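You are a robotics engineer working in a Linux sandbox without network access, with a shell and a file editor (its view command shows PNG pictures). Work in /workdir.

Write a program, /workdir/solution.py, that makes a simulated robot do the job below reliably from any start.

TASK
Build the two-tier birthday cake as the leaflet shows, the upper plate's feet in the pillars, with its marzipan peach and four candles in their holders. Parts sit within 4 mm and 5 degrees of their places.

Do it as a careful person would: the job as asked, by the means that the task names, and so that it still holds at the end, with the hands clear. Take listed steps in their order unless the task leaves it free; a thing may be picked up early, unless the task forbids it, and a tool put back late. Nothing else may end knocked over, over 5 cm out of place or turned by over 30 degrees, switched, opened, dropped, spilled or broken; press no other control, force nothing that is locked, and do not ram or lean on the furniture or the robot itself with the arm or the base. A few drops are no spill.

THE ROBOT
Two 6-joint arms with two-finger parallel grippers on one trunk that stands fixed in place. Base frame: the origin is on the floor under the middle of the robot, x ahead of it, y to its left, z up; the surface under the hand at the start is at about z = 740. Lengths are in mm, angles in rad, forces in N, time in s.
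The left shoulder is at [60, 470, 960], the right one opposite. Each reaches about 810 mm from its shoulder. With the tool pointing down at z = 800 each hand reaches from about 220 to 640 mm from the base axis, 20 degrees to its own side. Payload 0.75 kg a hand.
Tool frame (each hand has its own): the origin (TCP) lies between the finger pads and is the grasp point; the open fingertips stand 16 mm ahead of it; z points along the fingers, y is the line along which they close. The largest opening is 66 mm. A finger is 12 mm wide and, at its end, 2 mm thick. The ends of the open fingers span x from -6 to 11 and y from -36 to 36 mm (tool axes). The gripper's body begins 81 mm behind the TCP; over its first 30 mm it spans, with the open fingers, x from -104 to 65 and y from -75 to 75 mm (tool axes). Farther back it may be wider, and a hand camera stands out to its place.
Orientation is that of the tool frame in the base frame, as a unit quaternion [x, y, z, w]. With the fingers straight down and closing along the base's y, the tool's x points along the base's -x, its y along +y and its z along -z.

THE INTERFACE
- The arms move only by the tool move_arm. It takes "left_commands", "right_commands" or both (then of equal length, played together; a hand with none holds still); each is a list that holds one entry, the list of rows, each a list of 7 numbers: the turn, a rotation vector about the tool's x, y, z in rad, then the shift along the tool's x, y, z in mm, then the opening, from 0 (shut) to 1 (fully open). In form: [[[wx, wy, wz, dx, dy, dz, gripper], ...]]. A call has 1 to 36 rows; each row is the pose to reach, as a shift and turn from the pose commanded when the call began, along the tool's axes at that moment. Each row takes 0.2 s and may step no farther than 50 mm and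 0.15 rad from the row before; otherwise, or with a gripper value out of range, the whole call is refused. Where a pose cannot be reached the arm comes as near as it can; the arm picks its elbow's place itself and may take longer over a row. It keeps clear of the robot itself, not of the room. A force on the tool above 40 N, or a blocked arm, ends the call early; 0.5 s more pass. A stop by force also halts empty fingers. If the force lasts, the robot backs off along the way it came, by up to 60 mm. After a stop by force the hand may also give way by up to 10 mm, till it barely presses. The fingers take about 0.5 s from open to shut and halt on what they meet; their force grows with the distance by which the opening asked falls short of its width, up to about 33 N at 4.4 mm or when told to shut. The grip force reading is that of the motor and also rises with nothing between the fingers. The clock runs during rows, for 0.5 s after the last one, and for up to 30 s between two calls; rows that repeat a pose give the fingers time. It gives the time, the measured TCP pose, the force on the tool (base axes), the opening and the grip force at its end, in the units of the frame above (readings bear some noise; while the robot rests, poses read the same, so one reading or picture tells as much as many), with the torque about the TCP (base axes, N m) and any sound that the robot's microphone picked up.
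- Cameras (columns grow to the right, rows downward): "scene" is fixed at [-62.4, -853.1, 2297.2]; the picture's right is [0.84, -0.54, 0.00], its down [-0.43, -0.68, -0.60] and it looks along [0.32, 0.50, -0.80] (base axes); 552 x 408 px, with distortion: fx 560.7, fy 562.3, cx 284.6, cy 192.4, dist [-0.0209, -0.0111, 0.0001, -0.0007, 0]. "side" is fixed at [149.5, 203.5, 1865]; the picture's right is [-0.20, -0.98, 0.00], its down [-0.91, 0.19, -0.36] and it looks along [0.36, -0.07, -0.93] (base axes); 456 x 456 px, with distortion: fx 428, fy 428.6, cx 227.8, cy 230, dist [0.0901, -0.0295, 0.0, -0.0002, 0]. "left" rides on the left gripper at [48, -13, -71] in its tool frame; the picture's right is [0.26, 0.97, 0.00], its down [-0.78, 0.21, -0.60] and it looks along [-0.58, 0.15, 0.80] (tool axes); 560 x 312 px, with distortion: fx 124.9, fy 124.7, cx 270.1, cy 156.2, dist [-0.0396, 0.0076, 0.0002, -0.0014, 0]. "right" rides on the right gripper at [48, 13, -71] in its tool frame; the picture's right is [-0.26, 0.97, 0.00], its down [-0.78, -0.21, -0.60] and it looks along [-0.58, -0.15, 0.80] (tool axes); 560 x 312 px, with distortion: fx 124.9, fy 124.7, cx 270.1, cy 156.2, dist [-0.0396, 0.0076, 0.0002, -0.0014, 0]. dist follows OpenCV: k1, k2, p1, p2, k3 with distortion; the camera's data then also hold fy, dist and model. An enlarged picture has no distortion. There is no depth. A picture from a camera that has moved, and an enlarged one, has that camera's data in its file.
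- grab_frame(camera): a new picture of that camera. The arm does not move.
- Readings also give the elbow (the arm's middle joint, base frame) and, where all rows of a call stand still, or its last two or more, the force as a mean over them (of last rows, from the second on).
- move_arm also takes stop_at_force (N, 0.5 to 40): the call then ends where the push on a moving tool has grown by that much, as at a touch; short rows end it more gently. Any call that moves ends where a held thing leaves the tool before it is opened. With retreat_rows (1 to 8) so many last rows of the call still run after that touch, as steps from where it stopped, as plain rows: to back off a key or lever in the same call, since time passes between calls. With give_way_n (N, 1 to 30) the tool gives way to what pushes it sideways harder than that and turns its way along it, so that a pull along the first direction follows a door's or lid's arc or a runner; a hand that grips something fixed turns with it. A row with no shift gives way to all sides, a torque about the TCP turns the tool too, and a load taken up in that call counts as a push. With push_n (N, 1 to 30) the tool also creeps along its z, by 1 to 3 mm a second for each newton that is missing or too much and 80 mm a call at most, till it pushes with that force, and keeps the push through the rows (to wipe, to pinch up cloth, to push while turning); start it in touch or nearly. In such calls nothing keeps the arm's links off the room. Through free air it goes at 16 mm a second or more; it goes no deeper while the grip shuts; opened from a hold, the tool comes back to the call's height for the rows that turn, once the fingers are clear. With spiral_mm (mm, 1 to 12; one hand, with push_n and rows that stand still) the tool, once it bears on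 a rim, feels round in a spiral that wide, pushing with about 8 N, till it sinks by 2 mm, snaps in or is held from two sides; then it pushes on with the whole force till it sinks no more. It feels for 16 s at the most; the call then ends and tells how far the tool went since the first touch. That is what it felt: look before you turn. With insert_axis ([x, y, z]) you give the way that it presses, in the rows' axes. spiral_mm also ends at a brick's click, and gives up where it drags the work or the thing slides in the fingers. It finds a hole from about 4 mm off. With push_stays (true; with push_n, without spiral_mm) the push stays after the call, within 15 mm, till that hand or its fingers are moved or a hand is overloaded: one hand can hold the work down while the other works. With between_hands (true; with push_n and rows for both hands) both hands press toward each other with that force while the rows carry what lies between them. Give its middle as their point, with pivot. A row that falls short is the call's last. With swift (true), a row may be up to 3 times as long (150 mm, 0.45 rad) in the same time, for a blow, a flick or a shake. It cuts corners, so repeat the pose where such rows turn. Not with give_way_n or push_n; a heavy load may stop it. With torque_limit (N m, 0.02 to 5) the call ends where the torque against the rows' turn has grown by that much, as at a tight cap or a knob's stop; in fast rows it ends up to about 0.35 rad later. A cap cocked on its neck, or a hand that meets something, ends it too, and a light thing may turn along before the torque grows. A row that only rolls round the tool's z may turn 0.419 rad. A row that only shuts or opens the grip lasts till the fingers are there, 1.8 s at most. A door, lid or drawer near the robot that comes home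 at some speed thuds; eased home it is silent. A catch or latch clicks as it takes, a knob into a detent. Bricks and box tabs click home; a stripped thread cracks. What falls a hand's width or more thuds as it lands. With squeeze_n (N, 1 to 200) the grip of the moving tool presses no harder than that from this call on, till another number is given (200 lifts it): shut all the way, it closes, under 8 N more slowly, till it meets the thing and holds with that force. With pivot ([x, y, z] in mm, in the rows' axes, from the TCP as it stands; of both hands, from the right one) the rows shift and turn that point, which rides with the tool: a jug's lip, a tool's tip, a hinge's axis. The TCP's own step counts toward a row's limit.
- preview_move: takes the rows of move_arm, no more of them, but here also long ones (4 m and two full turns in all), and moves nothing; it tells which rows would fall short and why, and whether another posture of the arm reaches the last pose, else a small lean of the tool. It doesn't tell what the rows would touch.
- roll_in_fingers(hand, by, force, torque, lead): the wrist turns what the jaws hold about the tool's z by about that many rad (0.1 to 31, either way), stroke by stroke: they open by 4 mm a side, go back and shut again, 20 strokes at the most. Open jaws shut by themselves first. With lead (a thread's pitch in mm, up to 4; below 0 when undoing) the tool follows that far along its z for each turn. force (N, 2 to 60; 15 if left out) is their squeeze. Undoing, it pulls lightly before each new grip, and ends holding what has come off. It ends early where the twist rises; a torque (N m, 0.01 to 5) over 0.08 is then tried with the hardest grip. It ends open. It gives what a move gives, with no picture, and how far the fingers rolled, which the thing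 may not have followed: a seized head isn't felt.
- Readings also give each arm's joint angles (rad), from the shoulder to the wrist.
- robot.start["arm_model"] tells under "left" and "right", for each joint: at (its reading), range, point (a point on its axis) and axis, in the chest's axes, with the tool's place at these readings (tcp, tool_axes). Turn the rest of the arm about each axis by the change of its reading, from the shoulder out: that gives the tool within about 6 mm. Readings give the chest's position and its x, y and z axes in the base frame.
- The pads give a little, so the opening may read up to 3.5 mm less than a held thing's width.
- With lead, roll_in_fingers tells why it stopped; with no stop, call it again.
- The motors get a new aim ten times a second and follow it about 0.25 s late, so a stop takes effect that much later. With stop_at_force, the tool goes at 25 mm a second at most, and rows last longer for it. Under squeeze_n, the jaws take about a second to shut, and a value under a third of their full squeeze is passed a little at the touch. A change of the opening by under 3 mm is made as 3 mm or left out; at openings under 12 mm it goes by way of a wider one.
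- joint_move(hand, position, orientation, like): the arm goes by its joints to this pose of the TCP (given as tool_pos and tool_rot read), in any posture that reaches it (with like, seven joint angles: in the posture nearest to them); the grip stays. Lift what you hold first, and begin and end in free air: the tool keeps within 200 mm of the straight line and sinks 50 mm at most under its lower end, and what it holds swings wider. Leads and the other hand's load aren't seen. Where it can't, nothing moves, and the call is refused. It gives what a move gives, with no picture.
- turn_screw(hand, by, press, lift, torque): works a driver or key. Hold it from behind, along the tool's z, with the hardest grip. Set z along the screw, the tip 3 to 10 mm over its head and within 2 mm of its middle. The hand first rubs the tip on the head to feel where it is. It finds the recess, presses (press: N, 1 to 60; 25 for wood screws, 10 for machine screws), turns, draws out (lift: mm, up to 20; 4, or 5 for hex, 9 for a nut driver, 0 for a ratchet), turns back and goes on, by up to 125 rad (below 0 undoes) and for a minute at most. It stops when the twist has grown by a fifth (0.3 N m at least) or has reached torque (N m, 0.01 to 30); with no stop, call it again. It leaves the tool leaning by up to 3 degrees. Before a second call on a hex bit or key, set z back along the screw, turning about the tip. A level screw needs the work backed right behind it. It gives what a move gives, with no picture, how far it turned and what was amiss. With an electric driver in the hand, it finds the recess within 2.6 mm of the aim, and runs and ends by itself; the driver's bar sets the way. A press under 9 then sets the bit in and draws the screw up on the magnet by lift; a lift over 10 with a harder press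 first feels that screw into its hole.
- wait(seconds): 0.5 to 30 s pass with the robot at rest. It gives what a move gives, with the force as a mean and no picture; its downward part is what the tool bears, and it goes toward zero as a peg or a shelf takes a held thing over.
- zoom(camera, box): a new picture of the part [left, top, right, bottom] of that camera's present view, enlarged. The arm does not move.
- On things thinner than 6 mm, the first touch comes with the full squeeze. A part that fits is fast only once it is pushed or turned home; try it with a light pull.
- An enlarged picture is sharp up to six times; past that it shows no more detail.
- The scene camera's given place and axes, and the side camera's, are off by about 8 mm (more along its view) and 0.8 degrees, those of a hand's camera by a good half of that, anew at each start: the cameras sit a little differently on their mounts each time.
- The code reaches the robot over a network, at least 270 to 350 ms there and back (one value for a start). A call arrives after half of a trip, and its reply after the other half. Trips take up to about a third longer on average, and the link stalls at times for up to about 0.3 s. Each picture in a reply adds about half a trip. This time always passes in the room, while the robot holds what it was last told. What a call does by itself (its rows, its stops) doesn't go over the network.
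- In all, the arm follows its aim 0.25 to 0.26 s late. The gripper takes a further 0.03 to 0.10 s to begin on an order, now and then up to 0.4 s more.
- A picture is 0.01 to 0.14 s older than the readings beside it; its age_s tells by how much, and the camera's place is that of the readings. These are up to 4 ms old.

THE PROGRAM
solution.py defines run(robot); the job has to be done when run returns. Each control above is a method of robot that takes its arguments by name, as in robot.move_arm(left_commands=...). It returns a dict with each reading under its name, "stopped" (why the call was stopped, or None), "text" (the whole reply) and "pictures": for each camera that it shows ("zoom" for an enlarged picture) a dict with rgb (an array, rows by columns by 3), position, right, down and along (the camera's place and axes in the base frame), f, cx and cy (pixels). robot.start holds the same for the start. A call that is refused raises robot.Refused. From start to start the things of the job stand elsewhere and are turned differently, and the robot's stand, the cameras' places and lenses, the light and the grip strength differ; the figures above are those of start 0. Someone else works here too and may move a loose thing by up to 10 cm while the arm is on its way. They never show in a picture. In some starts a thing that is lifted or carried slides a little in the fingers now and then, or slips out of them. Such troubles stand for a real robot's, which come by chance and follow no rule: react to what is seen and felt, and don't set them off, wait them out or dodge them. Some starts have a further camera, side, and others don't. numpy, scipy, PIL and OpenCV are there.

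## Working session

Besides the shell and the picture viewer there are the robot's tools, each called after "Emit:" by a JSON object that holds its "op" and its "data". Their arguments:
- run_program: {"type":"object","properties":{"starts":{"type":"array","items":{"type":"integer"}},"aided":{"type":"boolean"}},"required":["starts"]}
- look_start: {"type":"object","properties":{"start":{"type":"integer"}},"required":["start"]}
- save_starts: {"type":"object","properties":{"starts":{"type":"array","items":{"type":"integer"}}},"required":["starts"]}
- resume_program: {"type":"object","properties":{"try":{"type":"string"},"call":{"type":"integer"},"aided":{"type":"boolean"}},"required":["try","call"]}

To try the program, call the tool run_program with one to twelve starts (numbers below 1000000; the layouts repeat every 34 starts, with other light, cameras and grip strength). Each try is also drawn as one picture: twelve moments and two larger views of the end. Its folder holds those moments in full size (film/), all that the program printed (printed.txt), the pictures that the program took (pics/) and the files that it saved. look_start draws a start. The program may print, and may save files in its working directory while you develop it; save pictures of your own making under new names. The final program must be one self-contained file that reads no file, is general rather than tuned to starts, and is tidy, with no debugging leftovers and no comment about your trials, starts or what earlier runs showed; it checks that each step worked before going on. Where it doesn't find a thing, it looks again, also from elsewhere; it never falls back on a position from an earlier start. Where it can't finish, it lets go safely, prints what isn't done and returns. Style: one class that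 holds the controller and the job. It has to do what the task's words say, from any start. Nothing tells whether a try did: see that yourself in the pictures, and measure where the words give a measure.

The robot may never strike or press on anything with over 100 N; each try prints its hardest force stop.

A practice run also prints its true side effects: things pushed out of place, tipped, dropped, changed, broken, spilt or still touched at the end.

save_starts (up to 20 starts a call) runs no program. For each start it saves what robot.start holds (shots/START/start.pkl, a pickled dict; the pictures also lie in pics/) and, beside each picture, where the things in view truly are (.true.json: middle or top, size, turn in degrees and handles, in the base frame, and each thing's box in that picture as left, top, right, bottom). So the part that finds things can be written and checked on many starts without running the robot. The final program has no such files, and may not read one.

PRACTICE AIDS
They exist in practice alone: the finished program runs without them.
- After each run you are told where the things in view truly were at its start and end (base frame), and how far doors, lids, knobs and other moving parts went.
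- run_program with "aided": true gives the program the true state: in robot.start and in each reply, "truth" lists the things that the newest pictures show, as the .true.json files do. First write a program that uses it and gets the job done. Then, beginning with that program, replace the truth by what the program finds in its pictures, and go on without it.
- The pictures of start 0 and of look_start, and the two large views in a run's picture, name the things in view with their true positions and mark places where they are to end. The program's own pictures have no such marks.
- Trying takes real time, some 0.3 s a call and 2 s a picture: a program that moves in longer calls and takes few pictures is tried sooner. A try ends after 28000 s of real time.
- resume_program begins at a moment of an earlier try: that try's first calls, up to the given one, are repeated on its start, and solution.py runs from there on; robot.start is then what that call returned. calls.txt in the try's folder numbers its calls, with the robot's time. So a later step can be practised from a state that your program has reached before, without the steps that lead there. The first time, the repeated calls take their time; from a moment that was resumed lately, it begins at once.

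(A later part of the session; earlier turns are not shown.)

```bash
cd /workdir; tail -n +91 summ.txt | cut -c1-200 | sed 's/^== \([0-9]*\).*/== \1/' | grep -v -e "cake pillar" -e "birthday candle"| sed 's/\[[0-9., ]*\]//; s/^ *//' | tr '\n' ';' | sed 's/==/\n==/g; s/candle holder/H/g; s/marzipan peach/P/g; s/pillar block/PB/g; s/small cake/SC/g; s/large cake/LC/g; s/candle block/CB/g'; echo; grep -v == summ.txt | sed 's/\].*//' | sort | uniq -c
python3 - <<'E'
import cv2,numpy as np,pickle
ims=[]
for s in range(12):
    d=pickle.load(open(f'shots/{s}/start.pkl','rb'))['pictures']
    ims.append(d['side']['rgb'][:,:,::-1])
cv2.imwrite('v.png',np.vstack([np.hstack(ims[i*4:i*4+4]) for i in range(3)]))
E
```

```text
== 11;H  486,-353,748 y-28 t90 | 591,-258,747 y-133 t90 | 613,-177,748 y68 t90 | 419,-269,748 y-132 t90;P  621,-283,749 y-99 t71;peach wedge  473,-705,751 y0 t25 | 473,-760,751 y4 t25;SC  407,451,804 y-66 t0;
== 12;H  365,242,748 y18 t90 | 380,194,748 y-73 t90 | 362,-78,748 y-140 t90 | 597,-49,748 y-41 t90;LC  529,180,781 y-90 t0;P  535,-256,749 y-100 t71;PB  444,367,760 y-91 t0;SC  519,535,804 y-74 t0;
== 13;H  643,-231,748 y145 t90 | 527,-414,748 y98 t90 | 562,-422,748 y116 t90 | 457,-389,748 y93 t90;LC  579,30,781 y-90 t0;P  386,-246,749 y137 t71;PB  552,263,760 y-102 t0;SC  599,428,804 y-91 t0;
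== 14;H  423,-111,748 y-130 t90 | 509,-112,748 y81 t90 | 483,-230,748 y-144 t90 | 666,-155,748 y1 t90;LC  579,30,781 y-90 t0;P  421,-295,749 y34 t71;PB  491,224,760 y-76 t0;SC  676,407,804 y-100 t0;
== 15;H  569,-248,763 y-39 t4 | 573,-372,748 y16 t90 | 416,-47,748 y173 t90 | 471,-81,748 y16 t90;LC  579,80,781 y-90 t0;P  478,-277,749 y-79 t71;PB  446,283,760 y-83 t0;SC  562,446,804 y-76 t0;
== 16;CB  524,-201,753 y-71 t0;H  527,-360,748 y-78 t90 | 396,-292,748 y102 t90 | 535,-63,748 y-91 t90 | 382,-3,748 y146 t90;P  437,-65,749 y-171 t71;PB  389,277,760 y-84 t0;SC  511,448,804 y-56 t0;
== 17;CB  484,-200,753 y-90 t0;H  550,-96,748 y170 t90 | 402,-64,748 y-13 t90 | 553,-280,748 y-86 t90 | 505,-331,748 y-55 t90;LC  529,80,781 y-90 t0;P  553,-455,749 y108 t71;SC  673,316,804 y-118 t0;
== 18;CB  521,-269,753 y-95 t0;H  471,-218,748 y-23 t90 | 676,-147,748 y176 t90 | 409,-179,748 y-90 t90 | 421,-120,748 y31 t90;P  714,-227,753 y-118 t93;PB  505,245,760 y-79 t0;SC  714,342,804 y-71 t0;
== 19;CB  520,-201,753 y-92 t0;H  613,-215,748 y103 t90 | 426,-83,747 y-122 t90 | 435,17,748 y-153 t90 | 646,-152,748 y166 t90;LC  579,80,781 y-90 t0;P  436,-106,749 y151 t71;SC  716,435,804 y-107 t0;
== 20;CB  484,-200,753 y-90 t0;H  603,-272,748 y136 t90 | 556,-157,748 y124 t90 | 410,-287,747 y175 t90 | 386,-240,748 y-21 t90;LC  529,80,781 y-90 t0;P  419,-223,761 y-27 t180;SC  635,451,804 y-58 t0;
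== 21;CB  480,-198,753 y-91 t0;H  435,-56,748 y99 t90 | 367,-64,748 y23 t90 | 616,-142,748 y119 t90 | 577,-220,748 y-84 t90;LC  529,80,781 y-90 t0;P  413,-139,761 y176 t158;SC  525,452,804 y-96 t0;
== 22;CB  471,-216,753 y-87 t0;H  362,-165,748 y95 t90 | 600,-218,748 y-26 t90 | 616,-85,748 y-19 t90 | 380,-48,748 y69 t90;LC  529,80,781 y-90 t0;P  533,-265,749 y-134 t71;SC  438,464,804 y-115 t0;
== 23;H  418,-310,748 y-164 t90 | 561,-243,748 y46 t90 | 369,-37,748 y-164 t90 | 366,-209,748 y46 t90;P  646,-338,757 y-169 t120;peach wedge  473,-755,751 y0 t25 | 473,-810,751 y4 t25;SC  504,401,804 y-55 t0;
== 24;H  462,-387,747 y16 t90 | 355,-209,748 y-114 t90 | 568,-336,748 y75 t90 | 536,-352,748 y29 t90;LC  529,30,781 y-90 t0;P  527,-485,749 y-21 t71;PB  541,219,760 y-97 t0;SC  632,410,804 y-125 t0;
== 25;H  474,-139,748 y-4 t90 | 539,-126,748 y101 t90 | 420,-58,748 y-148 t90 | 499,-413,748 y-166 t90;LC  579,30,781 y-90 t0;P  705,-277,755 y-101 t111;PB  531,234,760 y-97 t0;SC  629,398,804 y-87 t0;
== 26;H  602,-194,748 y-3 t90 | 571,-283,748 y1 t90 | 415,-282,748 y90 t90 | 661,-293,748 y52 t90;P  413,-136,749 y-55 t71;peach wedge  523,-755,751 y0 t25;PB  494,232,760 y-59 t0;SC  561,407,804 y-84 t0;
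== 27;H  389,-102,748 y-60 t90 | 560,-296,748 y35 t90 | 436,-302,763 y-5 t5 | 403,-268,748 y-8 t90;LC  529,30,781 y-90 t0;P  599,-319,749 y130 t71;PB  421,245,760 y-109 t0;SC  618,416,804 y-96 t0;
== 28;H  417,-126,748 y0 t90 | 601,-112,748 y102 t90 | 655,-270,748 y-86 t90 | 402,-235,748 y111 t90;LC  579,30,781 y-90 t0;P  472,-362,761 y86 t0;PB  550,240,760 y-95 t0;SC  632,412,804 y-118 t0;
== 29;CB  496,-245,753 y-89 t0;H  416,-358,748 y127 t90 | 465,-369,747 y-71 t90 | 366,28,748 y70 t90 | 384,-303,748 y-47 t90;P  598,-393,749 y129 t71;PB  454,284,760 y-108 t0;SC  566,465,804 y-113 t0;
== 30;H  467,-424,748 y-29 t90 | 501,-393,748 y-16 t90 | 398,-336,748 y-70 t90 | 438,-329,747 y-87 t90;LC  529,30,781 y-90 t0;P  623,-55,749 y88 t71;PB  448,234,760 y-69 t0;SC  617,359,804 y-92 t0;
== 31;H  597,-32,748 y-94 t90 | 392,125,748 y-17 t90 | 562,-38,748 y-17 t90 | 417,-45,748 y-152 t90;P  661,-175,761 y-3 t180;peach wedge  473,-655,751 y0 t25 | 473,-710,751 y4 t25;SC  581,515,804 y-94 t0;
== 32;CB  455,-147,753 y-95 t0;H  367,226,748 y-160 t90 | 409,-292,748 y75 t90 | 612,-117,748 y-105 t90 | 548,-251,748 y12 t90;P  550,-118,749 y104 t71;PB  480,337,760 y-78 t0;SC  634,491,804 y-86 t0;
== 33;CB  496,-268,753 y-92 t0;H  435,-431,748 y110 t90 | 574,-147,748 y-156 t90 | 388,-282,748 y-76 t90 | 596,-201,748 y19 t90;LC  529,30,781 y-90 t0;P  315,-213,749 y0 t71;SC  481,415,804 y-110 t0;
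     34     birthday candle [6.0, 6.0, 60.0
     34     cake pillar [21.0, 21.0, 114.0
     17     candle block [230.0, 90.0, 26.0
     34     candle holder [15.0, 15.0, 31.0
     24     large cake [230.0, 230.0, 82.0
     34     marzipan peach [26.0, 26.0, 42.0
      5     peach wedge [62.0, 26.0, 21.0
     21     pillar block [100.0, 100.0, 40.0
     34     small cake [146.0, 146.0, 57.0
```

View /workdir/v.png

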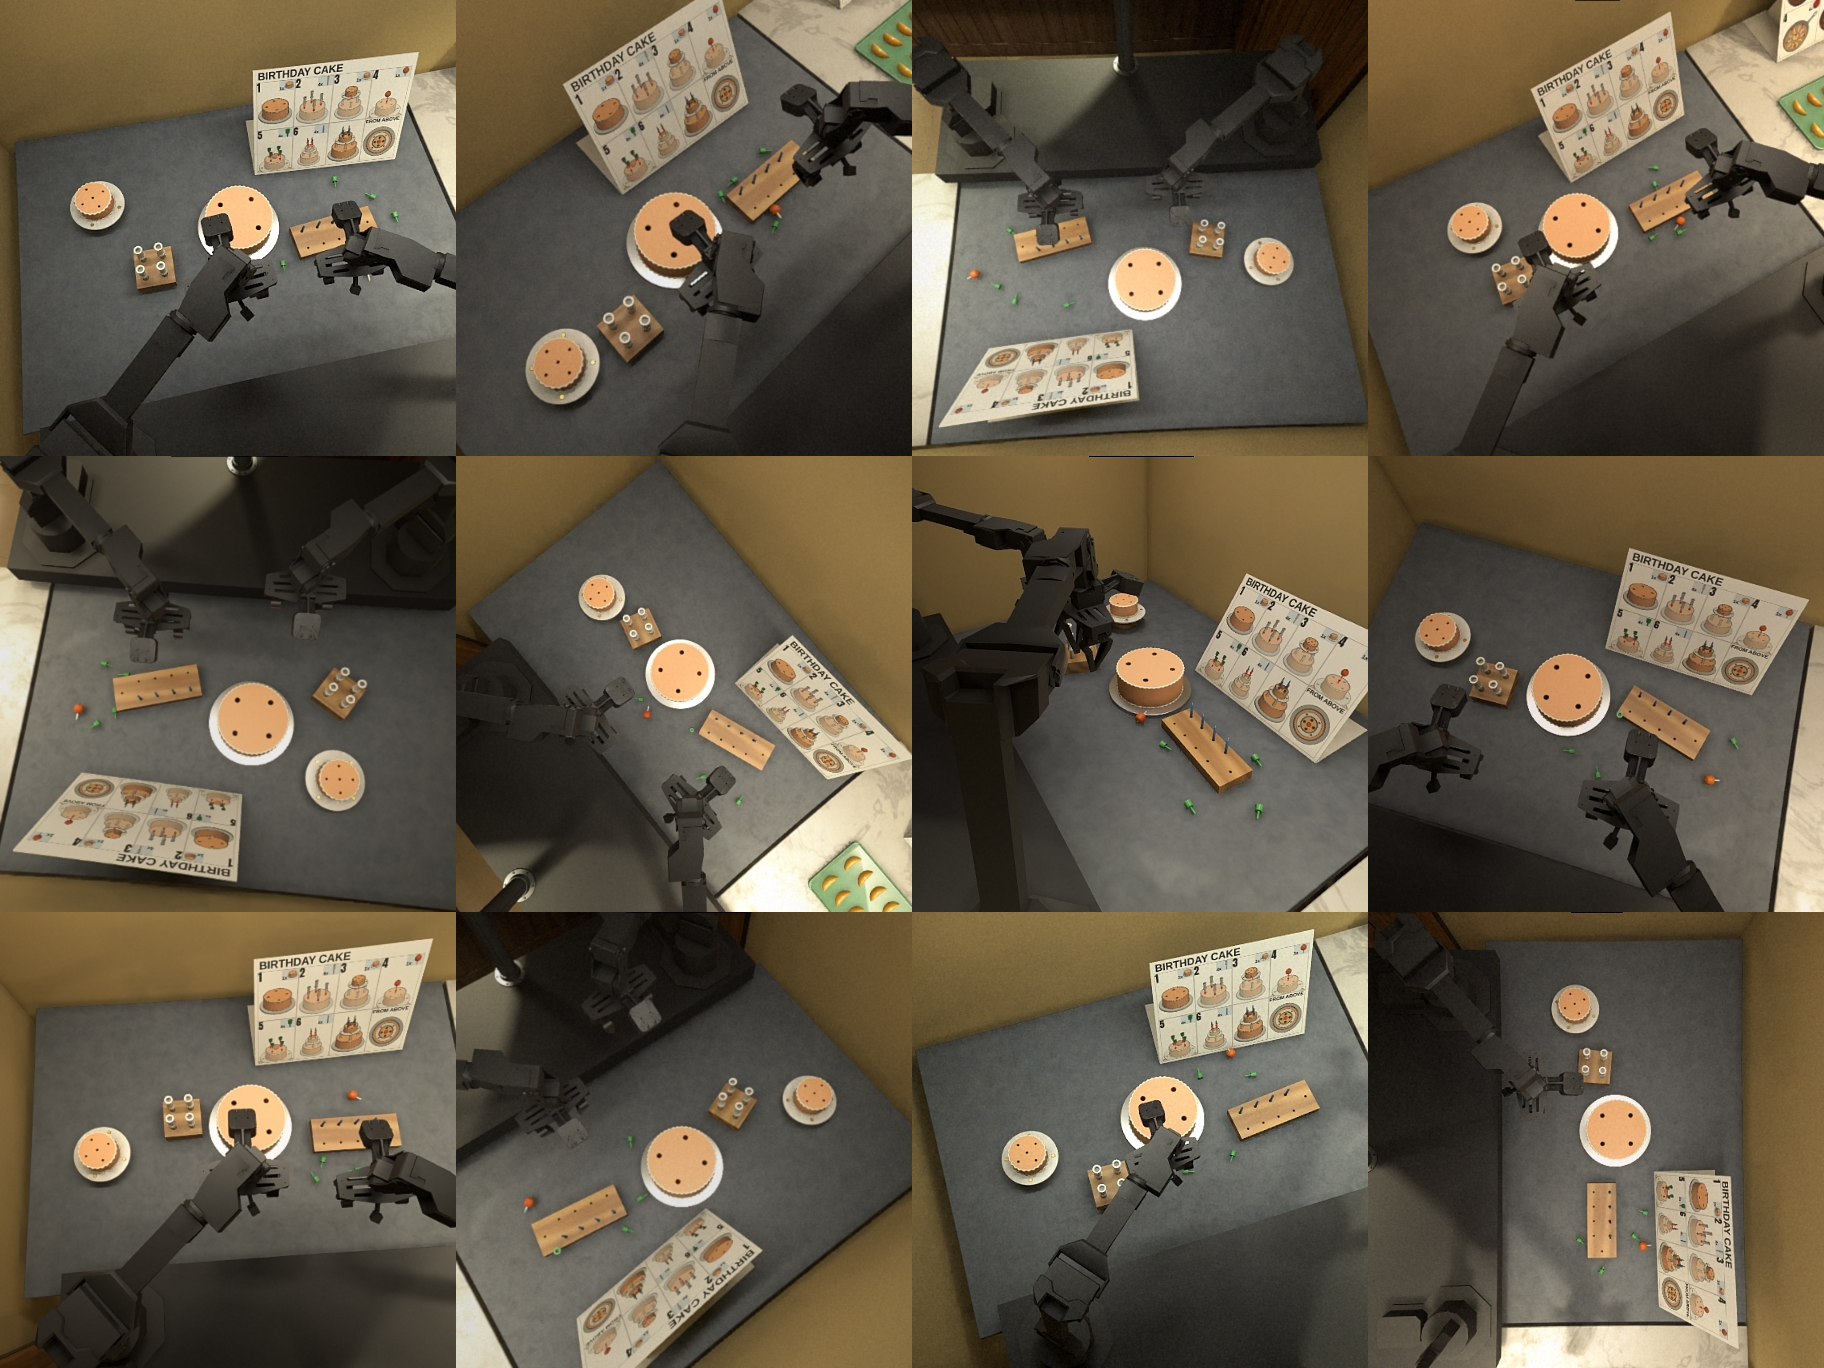

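```bash
cd /workdir; cat > solution.py <<'E'
import numpy as np, cv2, json
def proj(p,P):
    d=np.array(P,float)-p['position']
    z=d@p['along']
    return np.array([p['cx']+p['f']*(d@p['right'])/z,p['cy']+p['f']*(d@p['down'])/z]),z
def run(robot):
    s=robot.start
    print(s.keys())
    print(s['truth'])
    r=robot.zoom(camera='side',box=[280,110,456,310]);print(r['text']);print({k:v for k,v in r['pictures']['zoom'].items() if k!='rgb'},r['pictures']['zoom']['rgb'].shape)
    robot.zoom(camera='side',box=[290,130,380,220])
    robot.zoom(camera='side',box=[366,160,456,250])
    robot.zoom(camera='side',box=[280,180,370,270])
    robot.zoom(camera='side',box=[335,210,425,300])
    tr=s['truth']
    if isinstance(tr,dict): tr=tr['things']
    seen=set()
    for t in tr:
        if t['name'] in ('cake pillar','birthday candle'): continue
        for cam in ('side','scene'):
            p=s['pictures'][cam]
            uv,z=proj(p,t['centre'])
            h=max(max(t['size'])*0.75*p['f']/z,20)
            try:
                r=robot.zoom(camera=cam,box=[int(uv[0]-h),int(uv[1]-h),int(uv[0]+h),int(uv[1]+h)])
                print(t['name'],cam,h,r['pictures']['zoom']['rgb'].shape,r['time'] if 'time' in r else None)
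            except Exception as e: print(e)
E
```

```text
(no output)
```

Emit:
{"op": "run_program", "data": {"starts": [6], "aided": true}}

```text
start 6: the program ran to its end; ended at 10 s after 21 calls; force stops 0; side effects: none; picture: runs/003_start6/film.png
truly, at the start (base frame, mm): cake pillar middle [462.0, 284.0, 803.0], turned -111.0 degrees; cake pillar middle [444.0, 237.0, 803.0], turned -111.0 degrees; cake pillar middle [509.0, 266.0, 803.0], turned -111.0 degrees; cake pillar middle [491.0, 220.0, 803.0], turned -111.0 degrees; small cake middle [705.0, 378.0, 804.0], turned -67.0 degrees; candle holder middle [490.0, -173.0, 747.0], turned 15.0 degrees; birthday candle middle [590.0, -139.0, 776.0], turned -94.0 degrees; candle holder middle [542.0, -416.0, 748.0], turned 127.0 degrees; birthday candle middle [587.0, -184.0, 776.0], turned -94.0 degrees; candle holder middle [638.0, -321.0, 748.0], turned 166.0 degrees; birthday candle middle [584.0, -229.0, 776.0], turned -94.0 degrees; candle holder middle [435.0, -336.0, 748.0], turned 173.0 degrees; birthday candle middle [582.0, -274.0, 776.0], turned -94.0 degrees; marzipan peach middle [497.0, -58.0, 754.0], turned -67.0 degrees; pillar block middle [476.0, 252.0, 760.0], turned -111.0 degrees; large cake middle [579.0, 30.0, 781.0], turned -90.0 degrees
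truly, at the end (base frame, mm): cake pillar middle [462.0, 284.0, 803.0], turned -111.0 degrees; cake pillar middle [444.0, 237.0, 803.0], turned -111.0 degrees; cake pillar middle [509.0, 266.0, 803.0], turned -111.0 degrees; cake pillar middle [491.0, 220.0, 803.0], turned -111.0 degrees; small cake middle [705.0, 378.0, 804.0], turned -67.0 degrees; candle holder middle [490.0, -173.0, 747.0], turned 15.0 degrees; birthday candle middle [590.0, -139.0, 776.0], turned -94.0 degrees; candle holder middle [542.0, -416.0, 748.0], turned 127.0 degrees; birthday candle middle [587.0, -184.0, 776.0], turned -94.0 degrees; candle holder middle [638.0, -321.0, 748.0], turned 166.0 degrees; birthday candle middle [584.0, -229.0, 776.0], turned -94.0 degrees; candle holder middle [435.0, -336.0, 748.0], turned 173.0 degrees; birthday candle middle [582.0, -274.0, 776.0], turned -94.0 degrees; marzipan peach middle [497.0, -58.0, 754.0], turned -67.0 degrees; pillar block middle [476.0, 252.0, 760.0], turned -111.0 degrees; large cake middle [579.0, 30.0, 781.0], turned -90.0 degrees
z': [737.0, 757.0]}, {'name': 'birthday candle', 'centre': [590.0, -139.0, 776.0], 'size': [6.0, 6.0, 60.0], 'yaw': -94.0, 'tilt': 0, 'foot_top_z': [746.0, 806.0]}, {'name': 'candle holder', 'centre': [542.0, -416.0, 748.0], 'size': [15.0, 15.0, 31.0], 'yaw': 127.0, 'tilt': 90, 'foot_top_z': [740.0, 755.0]}, {'name': 'birthday candle', 'centre': [587.0, -184.0, 776.0], 'size': [6.0, 6.0, 60.0], 'yaw': -94.0, 'tilt': 0, 'foot_top_z': [746.0, 806.0]}, {'name': 'candle holder', 'centre': [638.0, -321.0, 748.0], 'size': [15.0, 15.0, 31.0], 'yaw': 166.0, 'tilt': 90, 'foot_top_z': [740.0, 755.0]}, {'name': 'birthday candle', 'centre': [584.0, -229.0, 776.0], 'size': [6.0, 6.0, 60.0], 'yaw': -94.0, 'tilt':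 0, 'foot_top_z': [746.0, 806.0]}, {'name': 'candle holder', 'centre': [435.0, -336.0, 748.0], 'size': [15.0, 15.0, 31.0], 'yaw': 173.0, 'tilt': 90, 'foot_top_z': [740.0, 755.0]}, {'name': 'birthday candle', 'centre': [582.0, -274.0, 776.0], 'size': [6.0, 6.0, 60.0], 'yaw': -94.0, 'tilt': 0, 'foot_top_z': [746.0, 806.0]}, {'name': 'marzipan peach', 'centre': [497.0, -58.0, 754.0], 'size': [26.0, 26.0, 42.0], 'yaw': -67.0, 'tilt': 94, 'foot_top_z': [737.0, 770.0]}, {'name': 'pillar block', 'centre': [476.0, 252.0, 760.0], 'size': [100.0, 100.0, 40.0], 'yaw': -111.0, 'tilt': 0, 'foot_top_z': [740.0, 780.0]}, {'name': 'large cake', 'centre': [579.0, 30.0, 781.0], 'size': [230.0, 230.0, 82.0], 'yaw': -90.0, 'tilt': 0, 'foot_top_z': [740.0, 822.0]}]
2.30 times; it has an f, cx and cy of its own
{'position': array([  83.5, -697.3, 1470.5]), 'right': array([ 0.8446, -0.5354,  0.    ]), 'down': array([-0.3391, -0.535 , -0.7738]), 'along': array([ 0.4143,  0.6535, -0.6334]), 'f': 929.1, 'cx': -58.8, 'cy': 273.0, 'age_s': 0.054} (456, 456, 3)
small cake side 32.00186116886874 (456, 456, 3) None
small cake scene 36.24072964596484 (411, 552, 3) None
candle holder side 20 (456, 456, 3) None
candle holder scene 20 (411, 552, 3) None
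candle holder side 20 (456, 456, 3) None
candle holder scene 20 (411, 552, 3) None
candle holder side 20 (456, 456, 3) None
candle holder scene 20 (411, 552, 3) None
candle holder side 20 (456, 456, 3) None
candle holder scene 20 (411, 552, 3) None
marzipan peach side 20 (456, 456, 3) None
marzipan peach scene 20 (411, 552, 3) None
pillar block side 24.57399001306558 (456, 456, 3) None
pillar block scene 25.287320720816187 (411, 552, 3) None
large cake side 62.37327212655805 (456, 456, 3) None
large cake scene 68.81343200914544 (411, 552, 3) None
```

```bash
cd /workdir; ls runs/003_start6 runs/003_start6/pics; head -c 600 runs/003_start6/printed.txt; cat runs/003_start6/calls.txt | head; cat > mont.py <<'E'
import sys,cv2,numpy as np
def mont(ims,cols,out='v.png',h=None,labels=None):
    ims=[cv2.imread(i) if isinstance(i,str) else i for i in ims]
    if h: ims=[cv2.resize(i,(int(i.shape[1]*h/i.shape[0]),h),interpolation=cv2.INTER_AREA if h<i.shape[0] else cv2.INTER_CUBIC) for i in ims]
    H=max(i.shape[0] for i in ims);W=max(i.shape[1] for i in ims)
    rows=(len(ims)+cols-1)//cols
    M=np.zeros((rows*H,cols*W,3),np.uint8)
    for k,i in enumerate(ims):
        M[k//cols*H:k//cols*H+i.shape[0],k%cols*W:k%cols*W+i.shape[1]]=i
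        if labels: cv2.putText(M,labels[k],(k%cols*W+3,k//cols*H+14),0,0.5,(0,255,255),1)
    cv2.imwrite(out,M)
if __name__=='__main__':
    fs=sys.argv[3:]
    mont(fs,int(sys.argv[1]),h=int(sys.argv[2]) or None,labels=[f.split('/')[-1][:-4] for f in fs])
E
python3 mont.py 3 0 $(ls runs/003_start6/pics/*zoom*.png | head -5)
```

```text
runs/003_start6:
calls.txt
film
film.png
pics
printed.txt
solution.py

runs/003_start6/pics:
000_left.json
000_left.png
000_right.json
000_right.png
000_scene.json
000_scene.png
000_side.json
000_side.png
001_zoom.json
001_zoom.png
002_zoom.json
002_zoom.png
003_zoom.json
003_zoom.png
004_zoom.json
004_zoom.png
005_zoom.json
005_zoom.png
006_zoom.json
006_zoom.png
007_zoom.json
007_zoom.png
008_zoom.json
008_zoom.png
009_zoom.json
009_zoom.png
010_zoom.json
010_zoom.png
011_zoom.json
011_zoom.png
013_zoom.json
013_zoom.png
014_zoom.json
014_zoom.png
015_zoom.json
015_zoom.png
016_zoom.json
016_zoom.png
017_zoom.json
017_zoom.png
018_zoom.json
018_zoom.png
019_zoom.json
019_zoom.png
020_zoom.json
020_zoom.png
021_zoom.json
021_zoom.png
022_zoom.json
022_zoom.png
dict_keys(['stopped', 'text', 'time', 'left_tool_pos', 'left_tool_rot', 'left_contact_force', 'left_ft_torque', 'left_finger_gap', 'left_grip_force', 'left_joint angles', 'left_elbow', 'right_tool_pos', 'right_tool_rot', 'right_contact_force', 'right_ft_torque', 'right_finger_gap', 'right_grip_force', 'right_joint angles', 'right_elbow', 'chest position', 'chest axes', 'truth', 'pictures', 'arm_model'])
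[{'name': 'cake pillar', 'centre': [462.0, 284.0, 803.0], 'size': [21.0, 21.0, 114.0], 'yaw': -111.0, 'tilt': 0, 'foot_top_z': [746.0, 860.0]}, {'name': 'cake pillar', 'centre': [444.0, 237.0, 1 0.2 s zoom
2 0.7 s zoom
3 1.2 s zoom
4 1.6 s zoom
5 2.2 s zoom
6 2.6 s zoom
7 3.1 s zoom
8 3.6 s zoom
9 4.1 s zoom
10 4.6 s zoom
```

View /workdir/v.png

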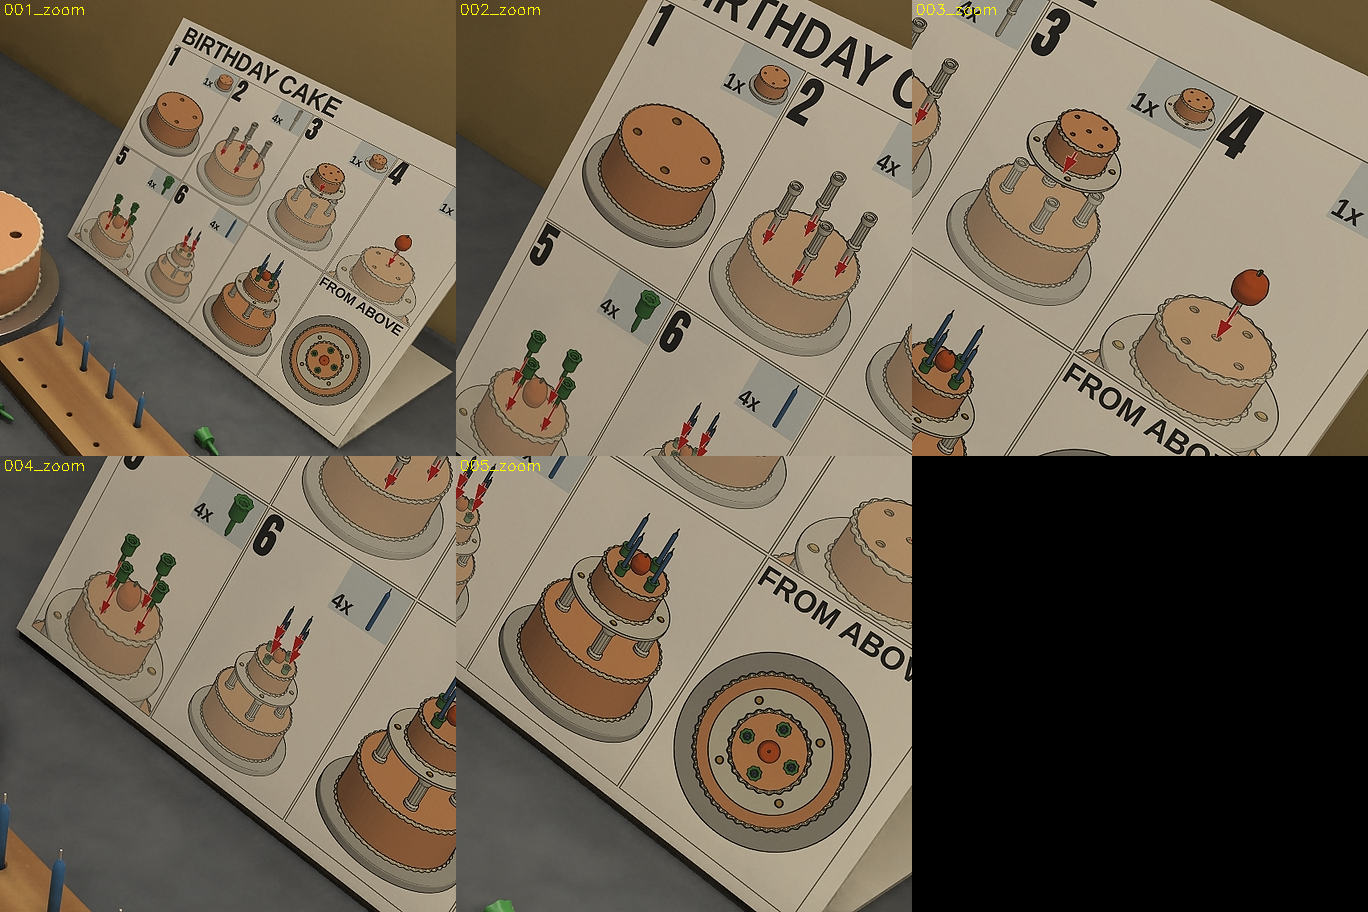

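```bash
cd /workdir; python3 mont.py 4 340 $(ls runs/003_start6/pics/*zoom*.png | tail -n +6)
```

```text
(no output)
```

View /workdir/v.png

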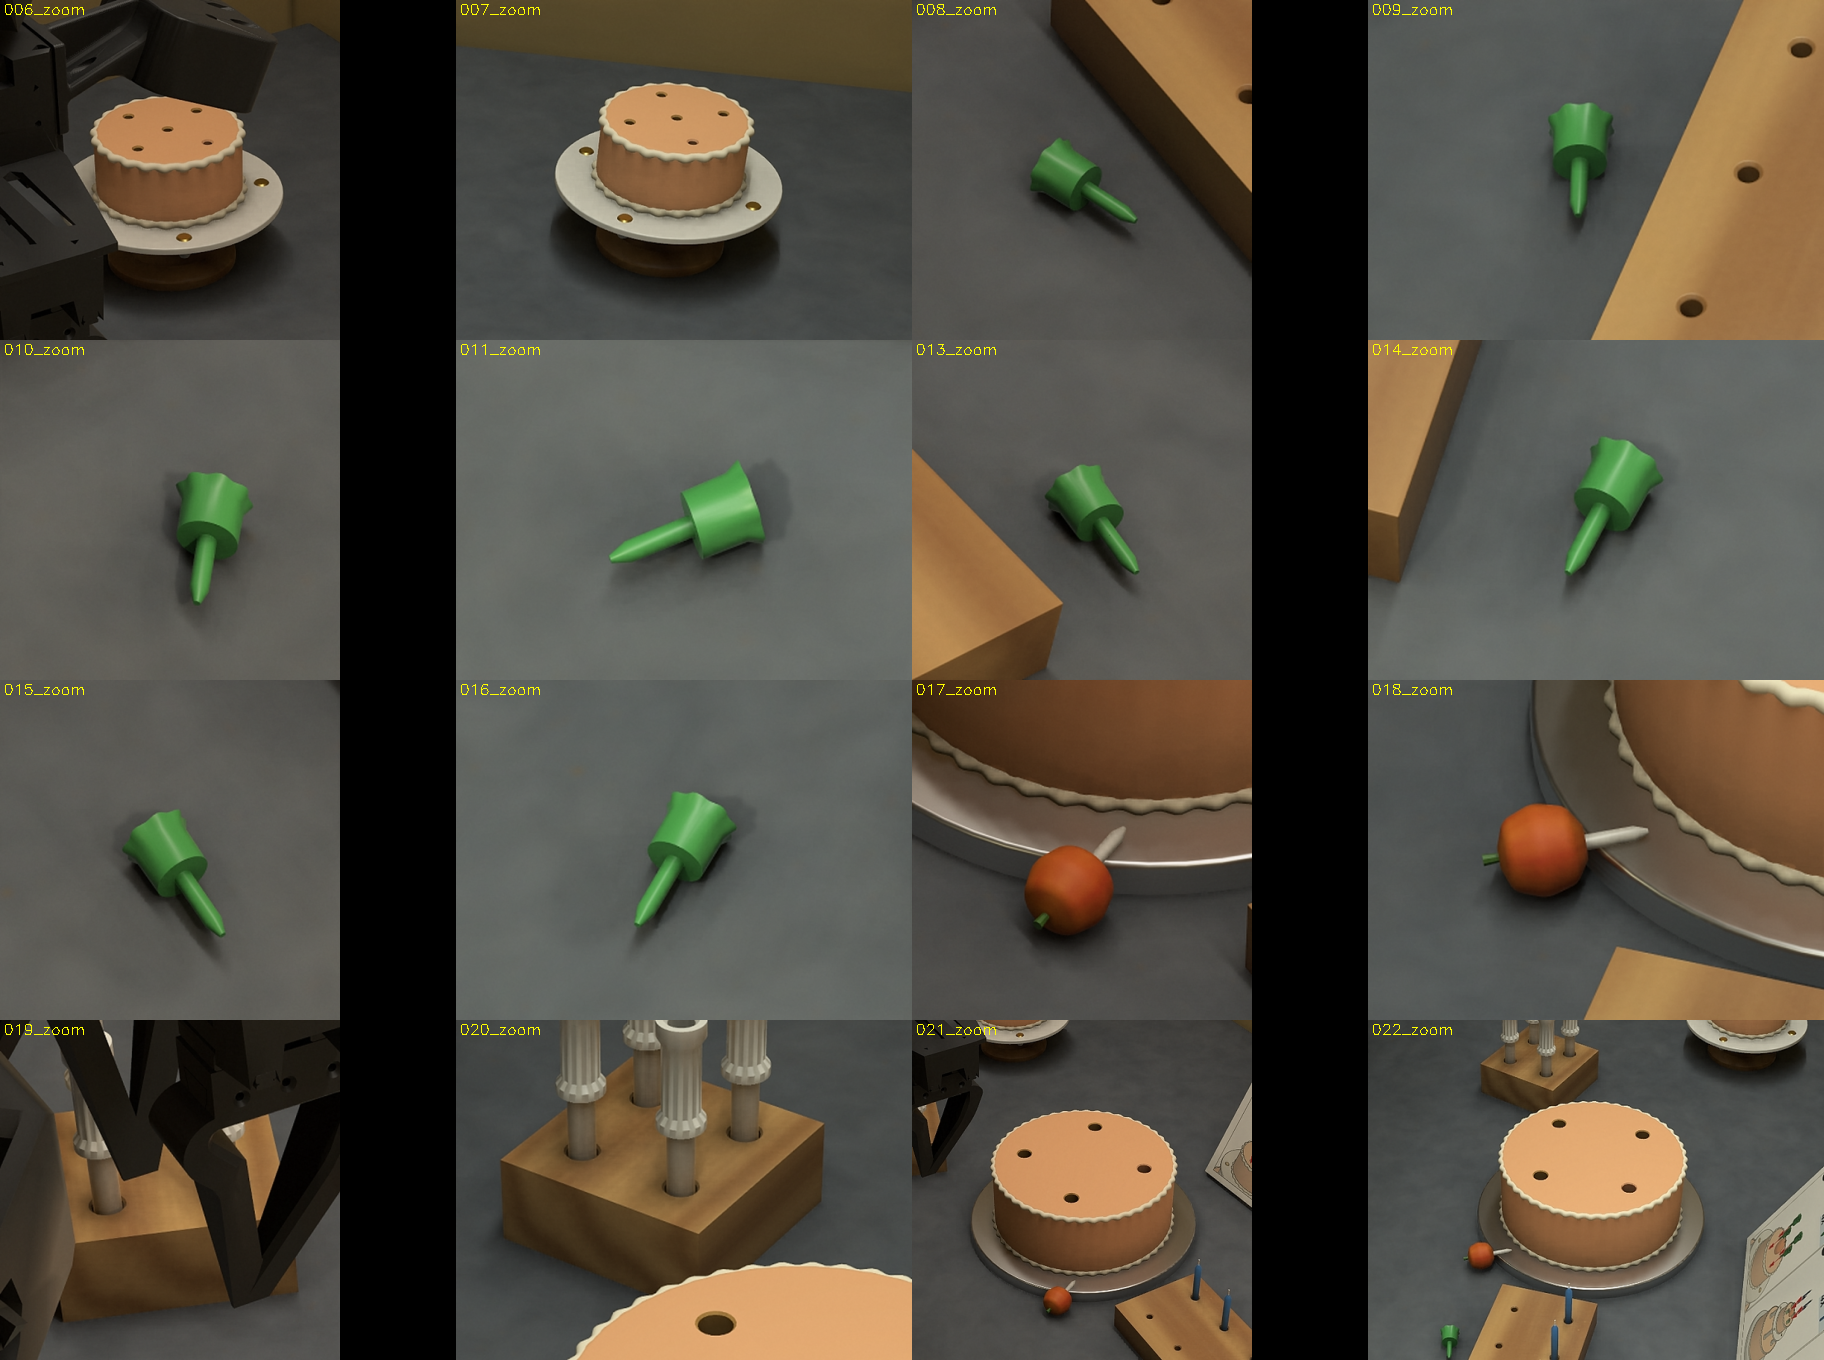

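```bash
cd /workdir
cat > solution.py <<'E'
import numpy as np, cv2, json, pickle, os, time
from scipy.spatial.transform import Rotation as Rot
def T_of(p,q):
    T=np.eye(4);T[:3,:3]=Rot.from_quat(q).as_matrix();T[:3,3]=p;return T
def run(robot):
    print(os.getcwd(),os.listdir('.'),os.cpu_count())
    s=robot.start
    cmd={h:T_of(s[h+'_tool_pos'],s[h+'_tool_rot']) for h in ('left','right')}
    log=[]
    def go(h,T,g=1,n=None,hold=0):
        D=np.linalg.inv(cmd[h])@T
        w=Rot.from_matrix(D[:3,:3]).as_rotvec();d=D[:3,3]
        n=n or int(max(np.linalg.norm(w)/0.12,np.linalg.norm(d)/30))+1
        rows=[[*(w*k/n),*(d*k/n),g] for k in range(1,n+1)]
        rows+=[rows[-1]]*hold
        t=time.time()
        r=robot.move_arm(**{h+'_commands':[np.array(rows).tolist()]})
        cmd[h]=T.copy()
        log.append((h,T.copy(),{k:v for k,v in r.items() if k!='pictures'},time.time()-t))
        return r
    T=cmd['left'].copy();T[:3,3]+=[0,0,10]
    r=go('left',T);print(r['text'],r.keys(),r['pictures'].keys())
    R=Rot.from_euler('z',-40,degrees=True)*Rot.from_euler('y',180-55,degrees=True)
    T=T_of([480,110,960],R.as_quat())
    go('left',T)
    for k in range(3): go('left',T)
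    for ax in range(3):
        for sg in (1,-1,-1,1):
            for k in range(6):
                T[ax,3]+=sg*1.5
                go('left',T)
    r=robot.preview_move(left_commands=[[[0,0,0,0,0,400,1]]]);print(r)
    r=robot.wait(seconds=1);print(r['text'])
    r=robot.grab_frame(camera='left');print(r['text'],r.keys())
    pickle.dump((s['arm_model'],log),open('log1.pkl','wb'))
E
```

```text
(no output)
```

Emit:
{"op": "run_program", "data": {"starts": [6]}}

```text
start 6: the program ran to its end; ended at 87 s after 80 calls; force stops 0; side effects: none; picture: runs/004_start6/film.png
truly, at the start (base frame, mm): cake pillar middle [462.0, 284.0, 803.0], turned -111.0 degrees; cake pillar middle [444.0, 237.0, 803.0], turned -111.0 degrees; cake pillar middle [509.0, 266.0, 803.0], turned -111.0 degrees; cake pillar middle [491.0, 220.0, 803.0], turned -111.0 degrees; small cake middle [705.0, 378.0, 804.0], turned -67.0 degrees; candle holder middle [490.0, -173.0, 747.0], turned 15.0 degrees; birthday candle middle [590.0, -139.0, 776.0], turned -94.0 degrees; candle holder middle [542.0, -416.0, 748.0], turned 127.0 degrees; birthday candle middle [587.0, -184.0, 776.0], turned -94.0 degrees; candle holder middle [638.0, -321.0, 748.0], turned 166.0 degrees; birthday candle middle [584.0, -229.0, 776.0], turned -94.0 degrees; candle holder middle [435.0, -336.0, 748.0], turned 173.0 degrees; birthday candle middle [582.0, -274.0, 776.0], turned -94.0 degrees; marzipan peach middle [497.0, -58.0, 754.0], turned -67.0 degrees; pillar block middle [476.0, 252.0, 760.0], turned -111.0 degrees; large cake middle [579.0, 30.0, 781.0], turned -90.0 degrees
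truly, at the end (base frame, mm): cake pillar middle [462.0, 284.0, 803.0], turned -111.0 degrees; cake pillar middle [444.0, 237.0, 803.0], turned -111.0 degrees; cake pillar middle [509.0, 266.0, 803.0], turned -111.0 degrees; cake pillar middle [491.0, 220.0, 803.0], turned -111.0 degrees; small cake middle [705.0, 378.0, 804.0], turned -67.0 degrees; candle holder middle [490.0, -173.0, 747.0], turned 15.0 degrees; birthday candle middle [590.0, -139.0, 776.0], turned -94.0 degrees; candle holder middle [542.0, -416.0, 748.0], turned 127.0 degrees; birthday candle middle [587.0, -184.0, 776.0], turned -94.0 degrees; candle holder middle [638.0, -321.0, 748.0], turned 166.0 degrees; birthday candle middle [584.0, -229.0, 776.0], turned -94.0 degrees; candle holder middle [435.0, -336.0, 748.0], turned 173.0 degrees; birthday candle middle [582.0, -274.0, 776.0], turned -94.0 degrees; marzipan peach middle [497.0, -58.0, 754.0], turned -67.0 degrees; large cake middle [579.0, 30.0, 781.0], turned -90.0 degrees; pillar block middle [476.0, 252.0, 760.0], turned -111.0 degrees
 'solution.py', 'printed.txt', 'pics'] 2
time: 0.9
left_tool_pos: [340.1, 97.6, 989.1]
left_tool_rot: [0.001, 1.0, 0.009, -0.006]
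left_contact_force: [-8.1, 10.7, -7.2]
left_ft_torque: [-0.35, -0.2, 0.0]
left_finger_gap: 66.0
left_grip_force: 0.1
left_joint angles: [0.927, 0.398, 0.0, 1.257, 0.0, 1.51, 0.923]
left_elbow: [163.0, 333.0, 1214.1]
right_tool_pos: [330.2, -128.3, 1047.2]
right_tool_rot: [-0.002, 1.0, -0.003, -0.003]
right_contact_force: [2.4, 3.0, 1.7]
right_ft_torque: [-0.3, 0.11, -0.02]
right_finger_gap: 66.0
right_grip_force: 0.0
right_joint angles: [0.901, 0.272, 0.0, 1.251, 0.002, 1.628, 0.897]
right_elbow: [145.9, -362.1, 1233.1]
left joints allow a turn about the tool's z of: [3.84, -2.094]
chest position: [-0.1, 0.0, 959.9]
chest axes: [[1.0, 0.0, 0.0], [0.0, 1.0, 0.0], [0.0, 0.0, 1.0]] dict_keys(['stopped', 'text', 'time', 'left_tool_pos', 'left_tool_rot', 'left_contact_force', 'left_ft_torque', 'left_finger_gap', 'left_grip_force', 'left_joint angles', 'left_elbow', 'right_tool_pos', 'right_tool_rot', 'right_contact_force', 'right_ft_torque', 'right_finger_gap', 'right_grip_force', 'right_joint angles', 'right_elbow', "left joints allow a turn about the tool's z of", 'chest position', 'chest axes', 'pictures']) dict_keys([])
{'stopped': None, 'text': 'left hand would fall short: row 1 (row 1: joint 2 at its end (1 is at the shoulder); short by 150.0 mm and 0.0 rad; no clear posture reaches the last pose from here)', 'left hand would fall short': 'row 1 (row 1: joint 2 at its end (1 is at the shoulder); short by 150.0 mm and 0.0 rad; no clear posture reaches the last pose from here)', 'pictures': {}}
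time: 86.3
left_tool_pos: [479.5, 111.0, 957.6]
left_tool_rot: [0.3, 0.836, -0.157, 0.431]
left_contact_force: [-3.3, 3.9, -2.7]
left_mean force: [-3.01, 4.16, -2.97]
left_ft_torque: [-0.2, -0.28, -0.09]
left_finger_gap: 66.0
left_grip_force: 0.1
left_joint angles: [0.712, 0.265, 0.0, 1.871, -0.26, 0.056, 0.274]
left_elbow: [163.0, 381.0, 1233.9]
right_tool_pos: [330.2, -128.7, 1047.0]
right_tool_rot: [-0.002, 1.0, -0.004, -0.003]
right_contact_force: [-0.1, 1.0, -0.9]
right_mean force: [0.26, 0.22, -0.1]
right_ft_torque: [0.0, 0.01, 0.04]
right_finger_gap: 66.0
right_grip_force: 0.0
right_joint angles: [0.901, 0.271, 0.0, 1.255, 0.0, 1.627, 0.897]
right_elbow: [144.9, -361.9, 1232.9]
chest position: [-0.1, 0.0, 959.9]
chest axes: [[1.0, 0.0, 0.0], [0.0, 1.0, 0.0], [0.0, 0.0, 1.0]]
taken dict_keys(['stopped', 'text', 'taken', 'pictures'])
```

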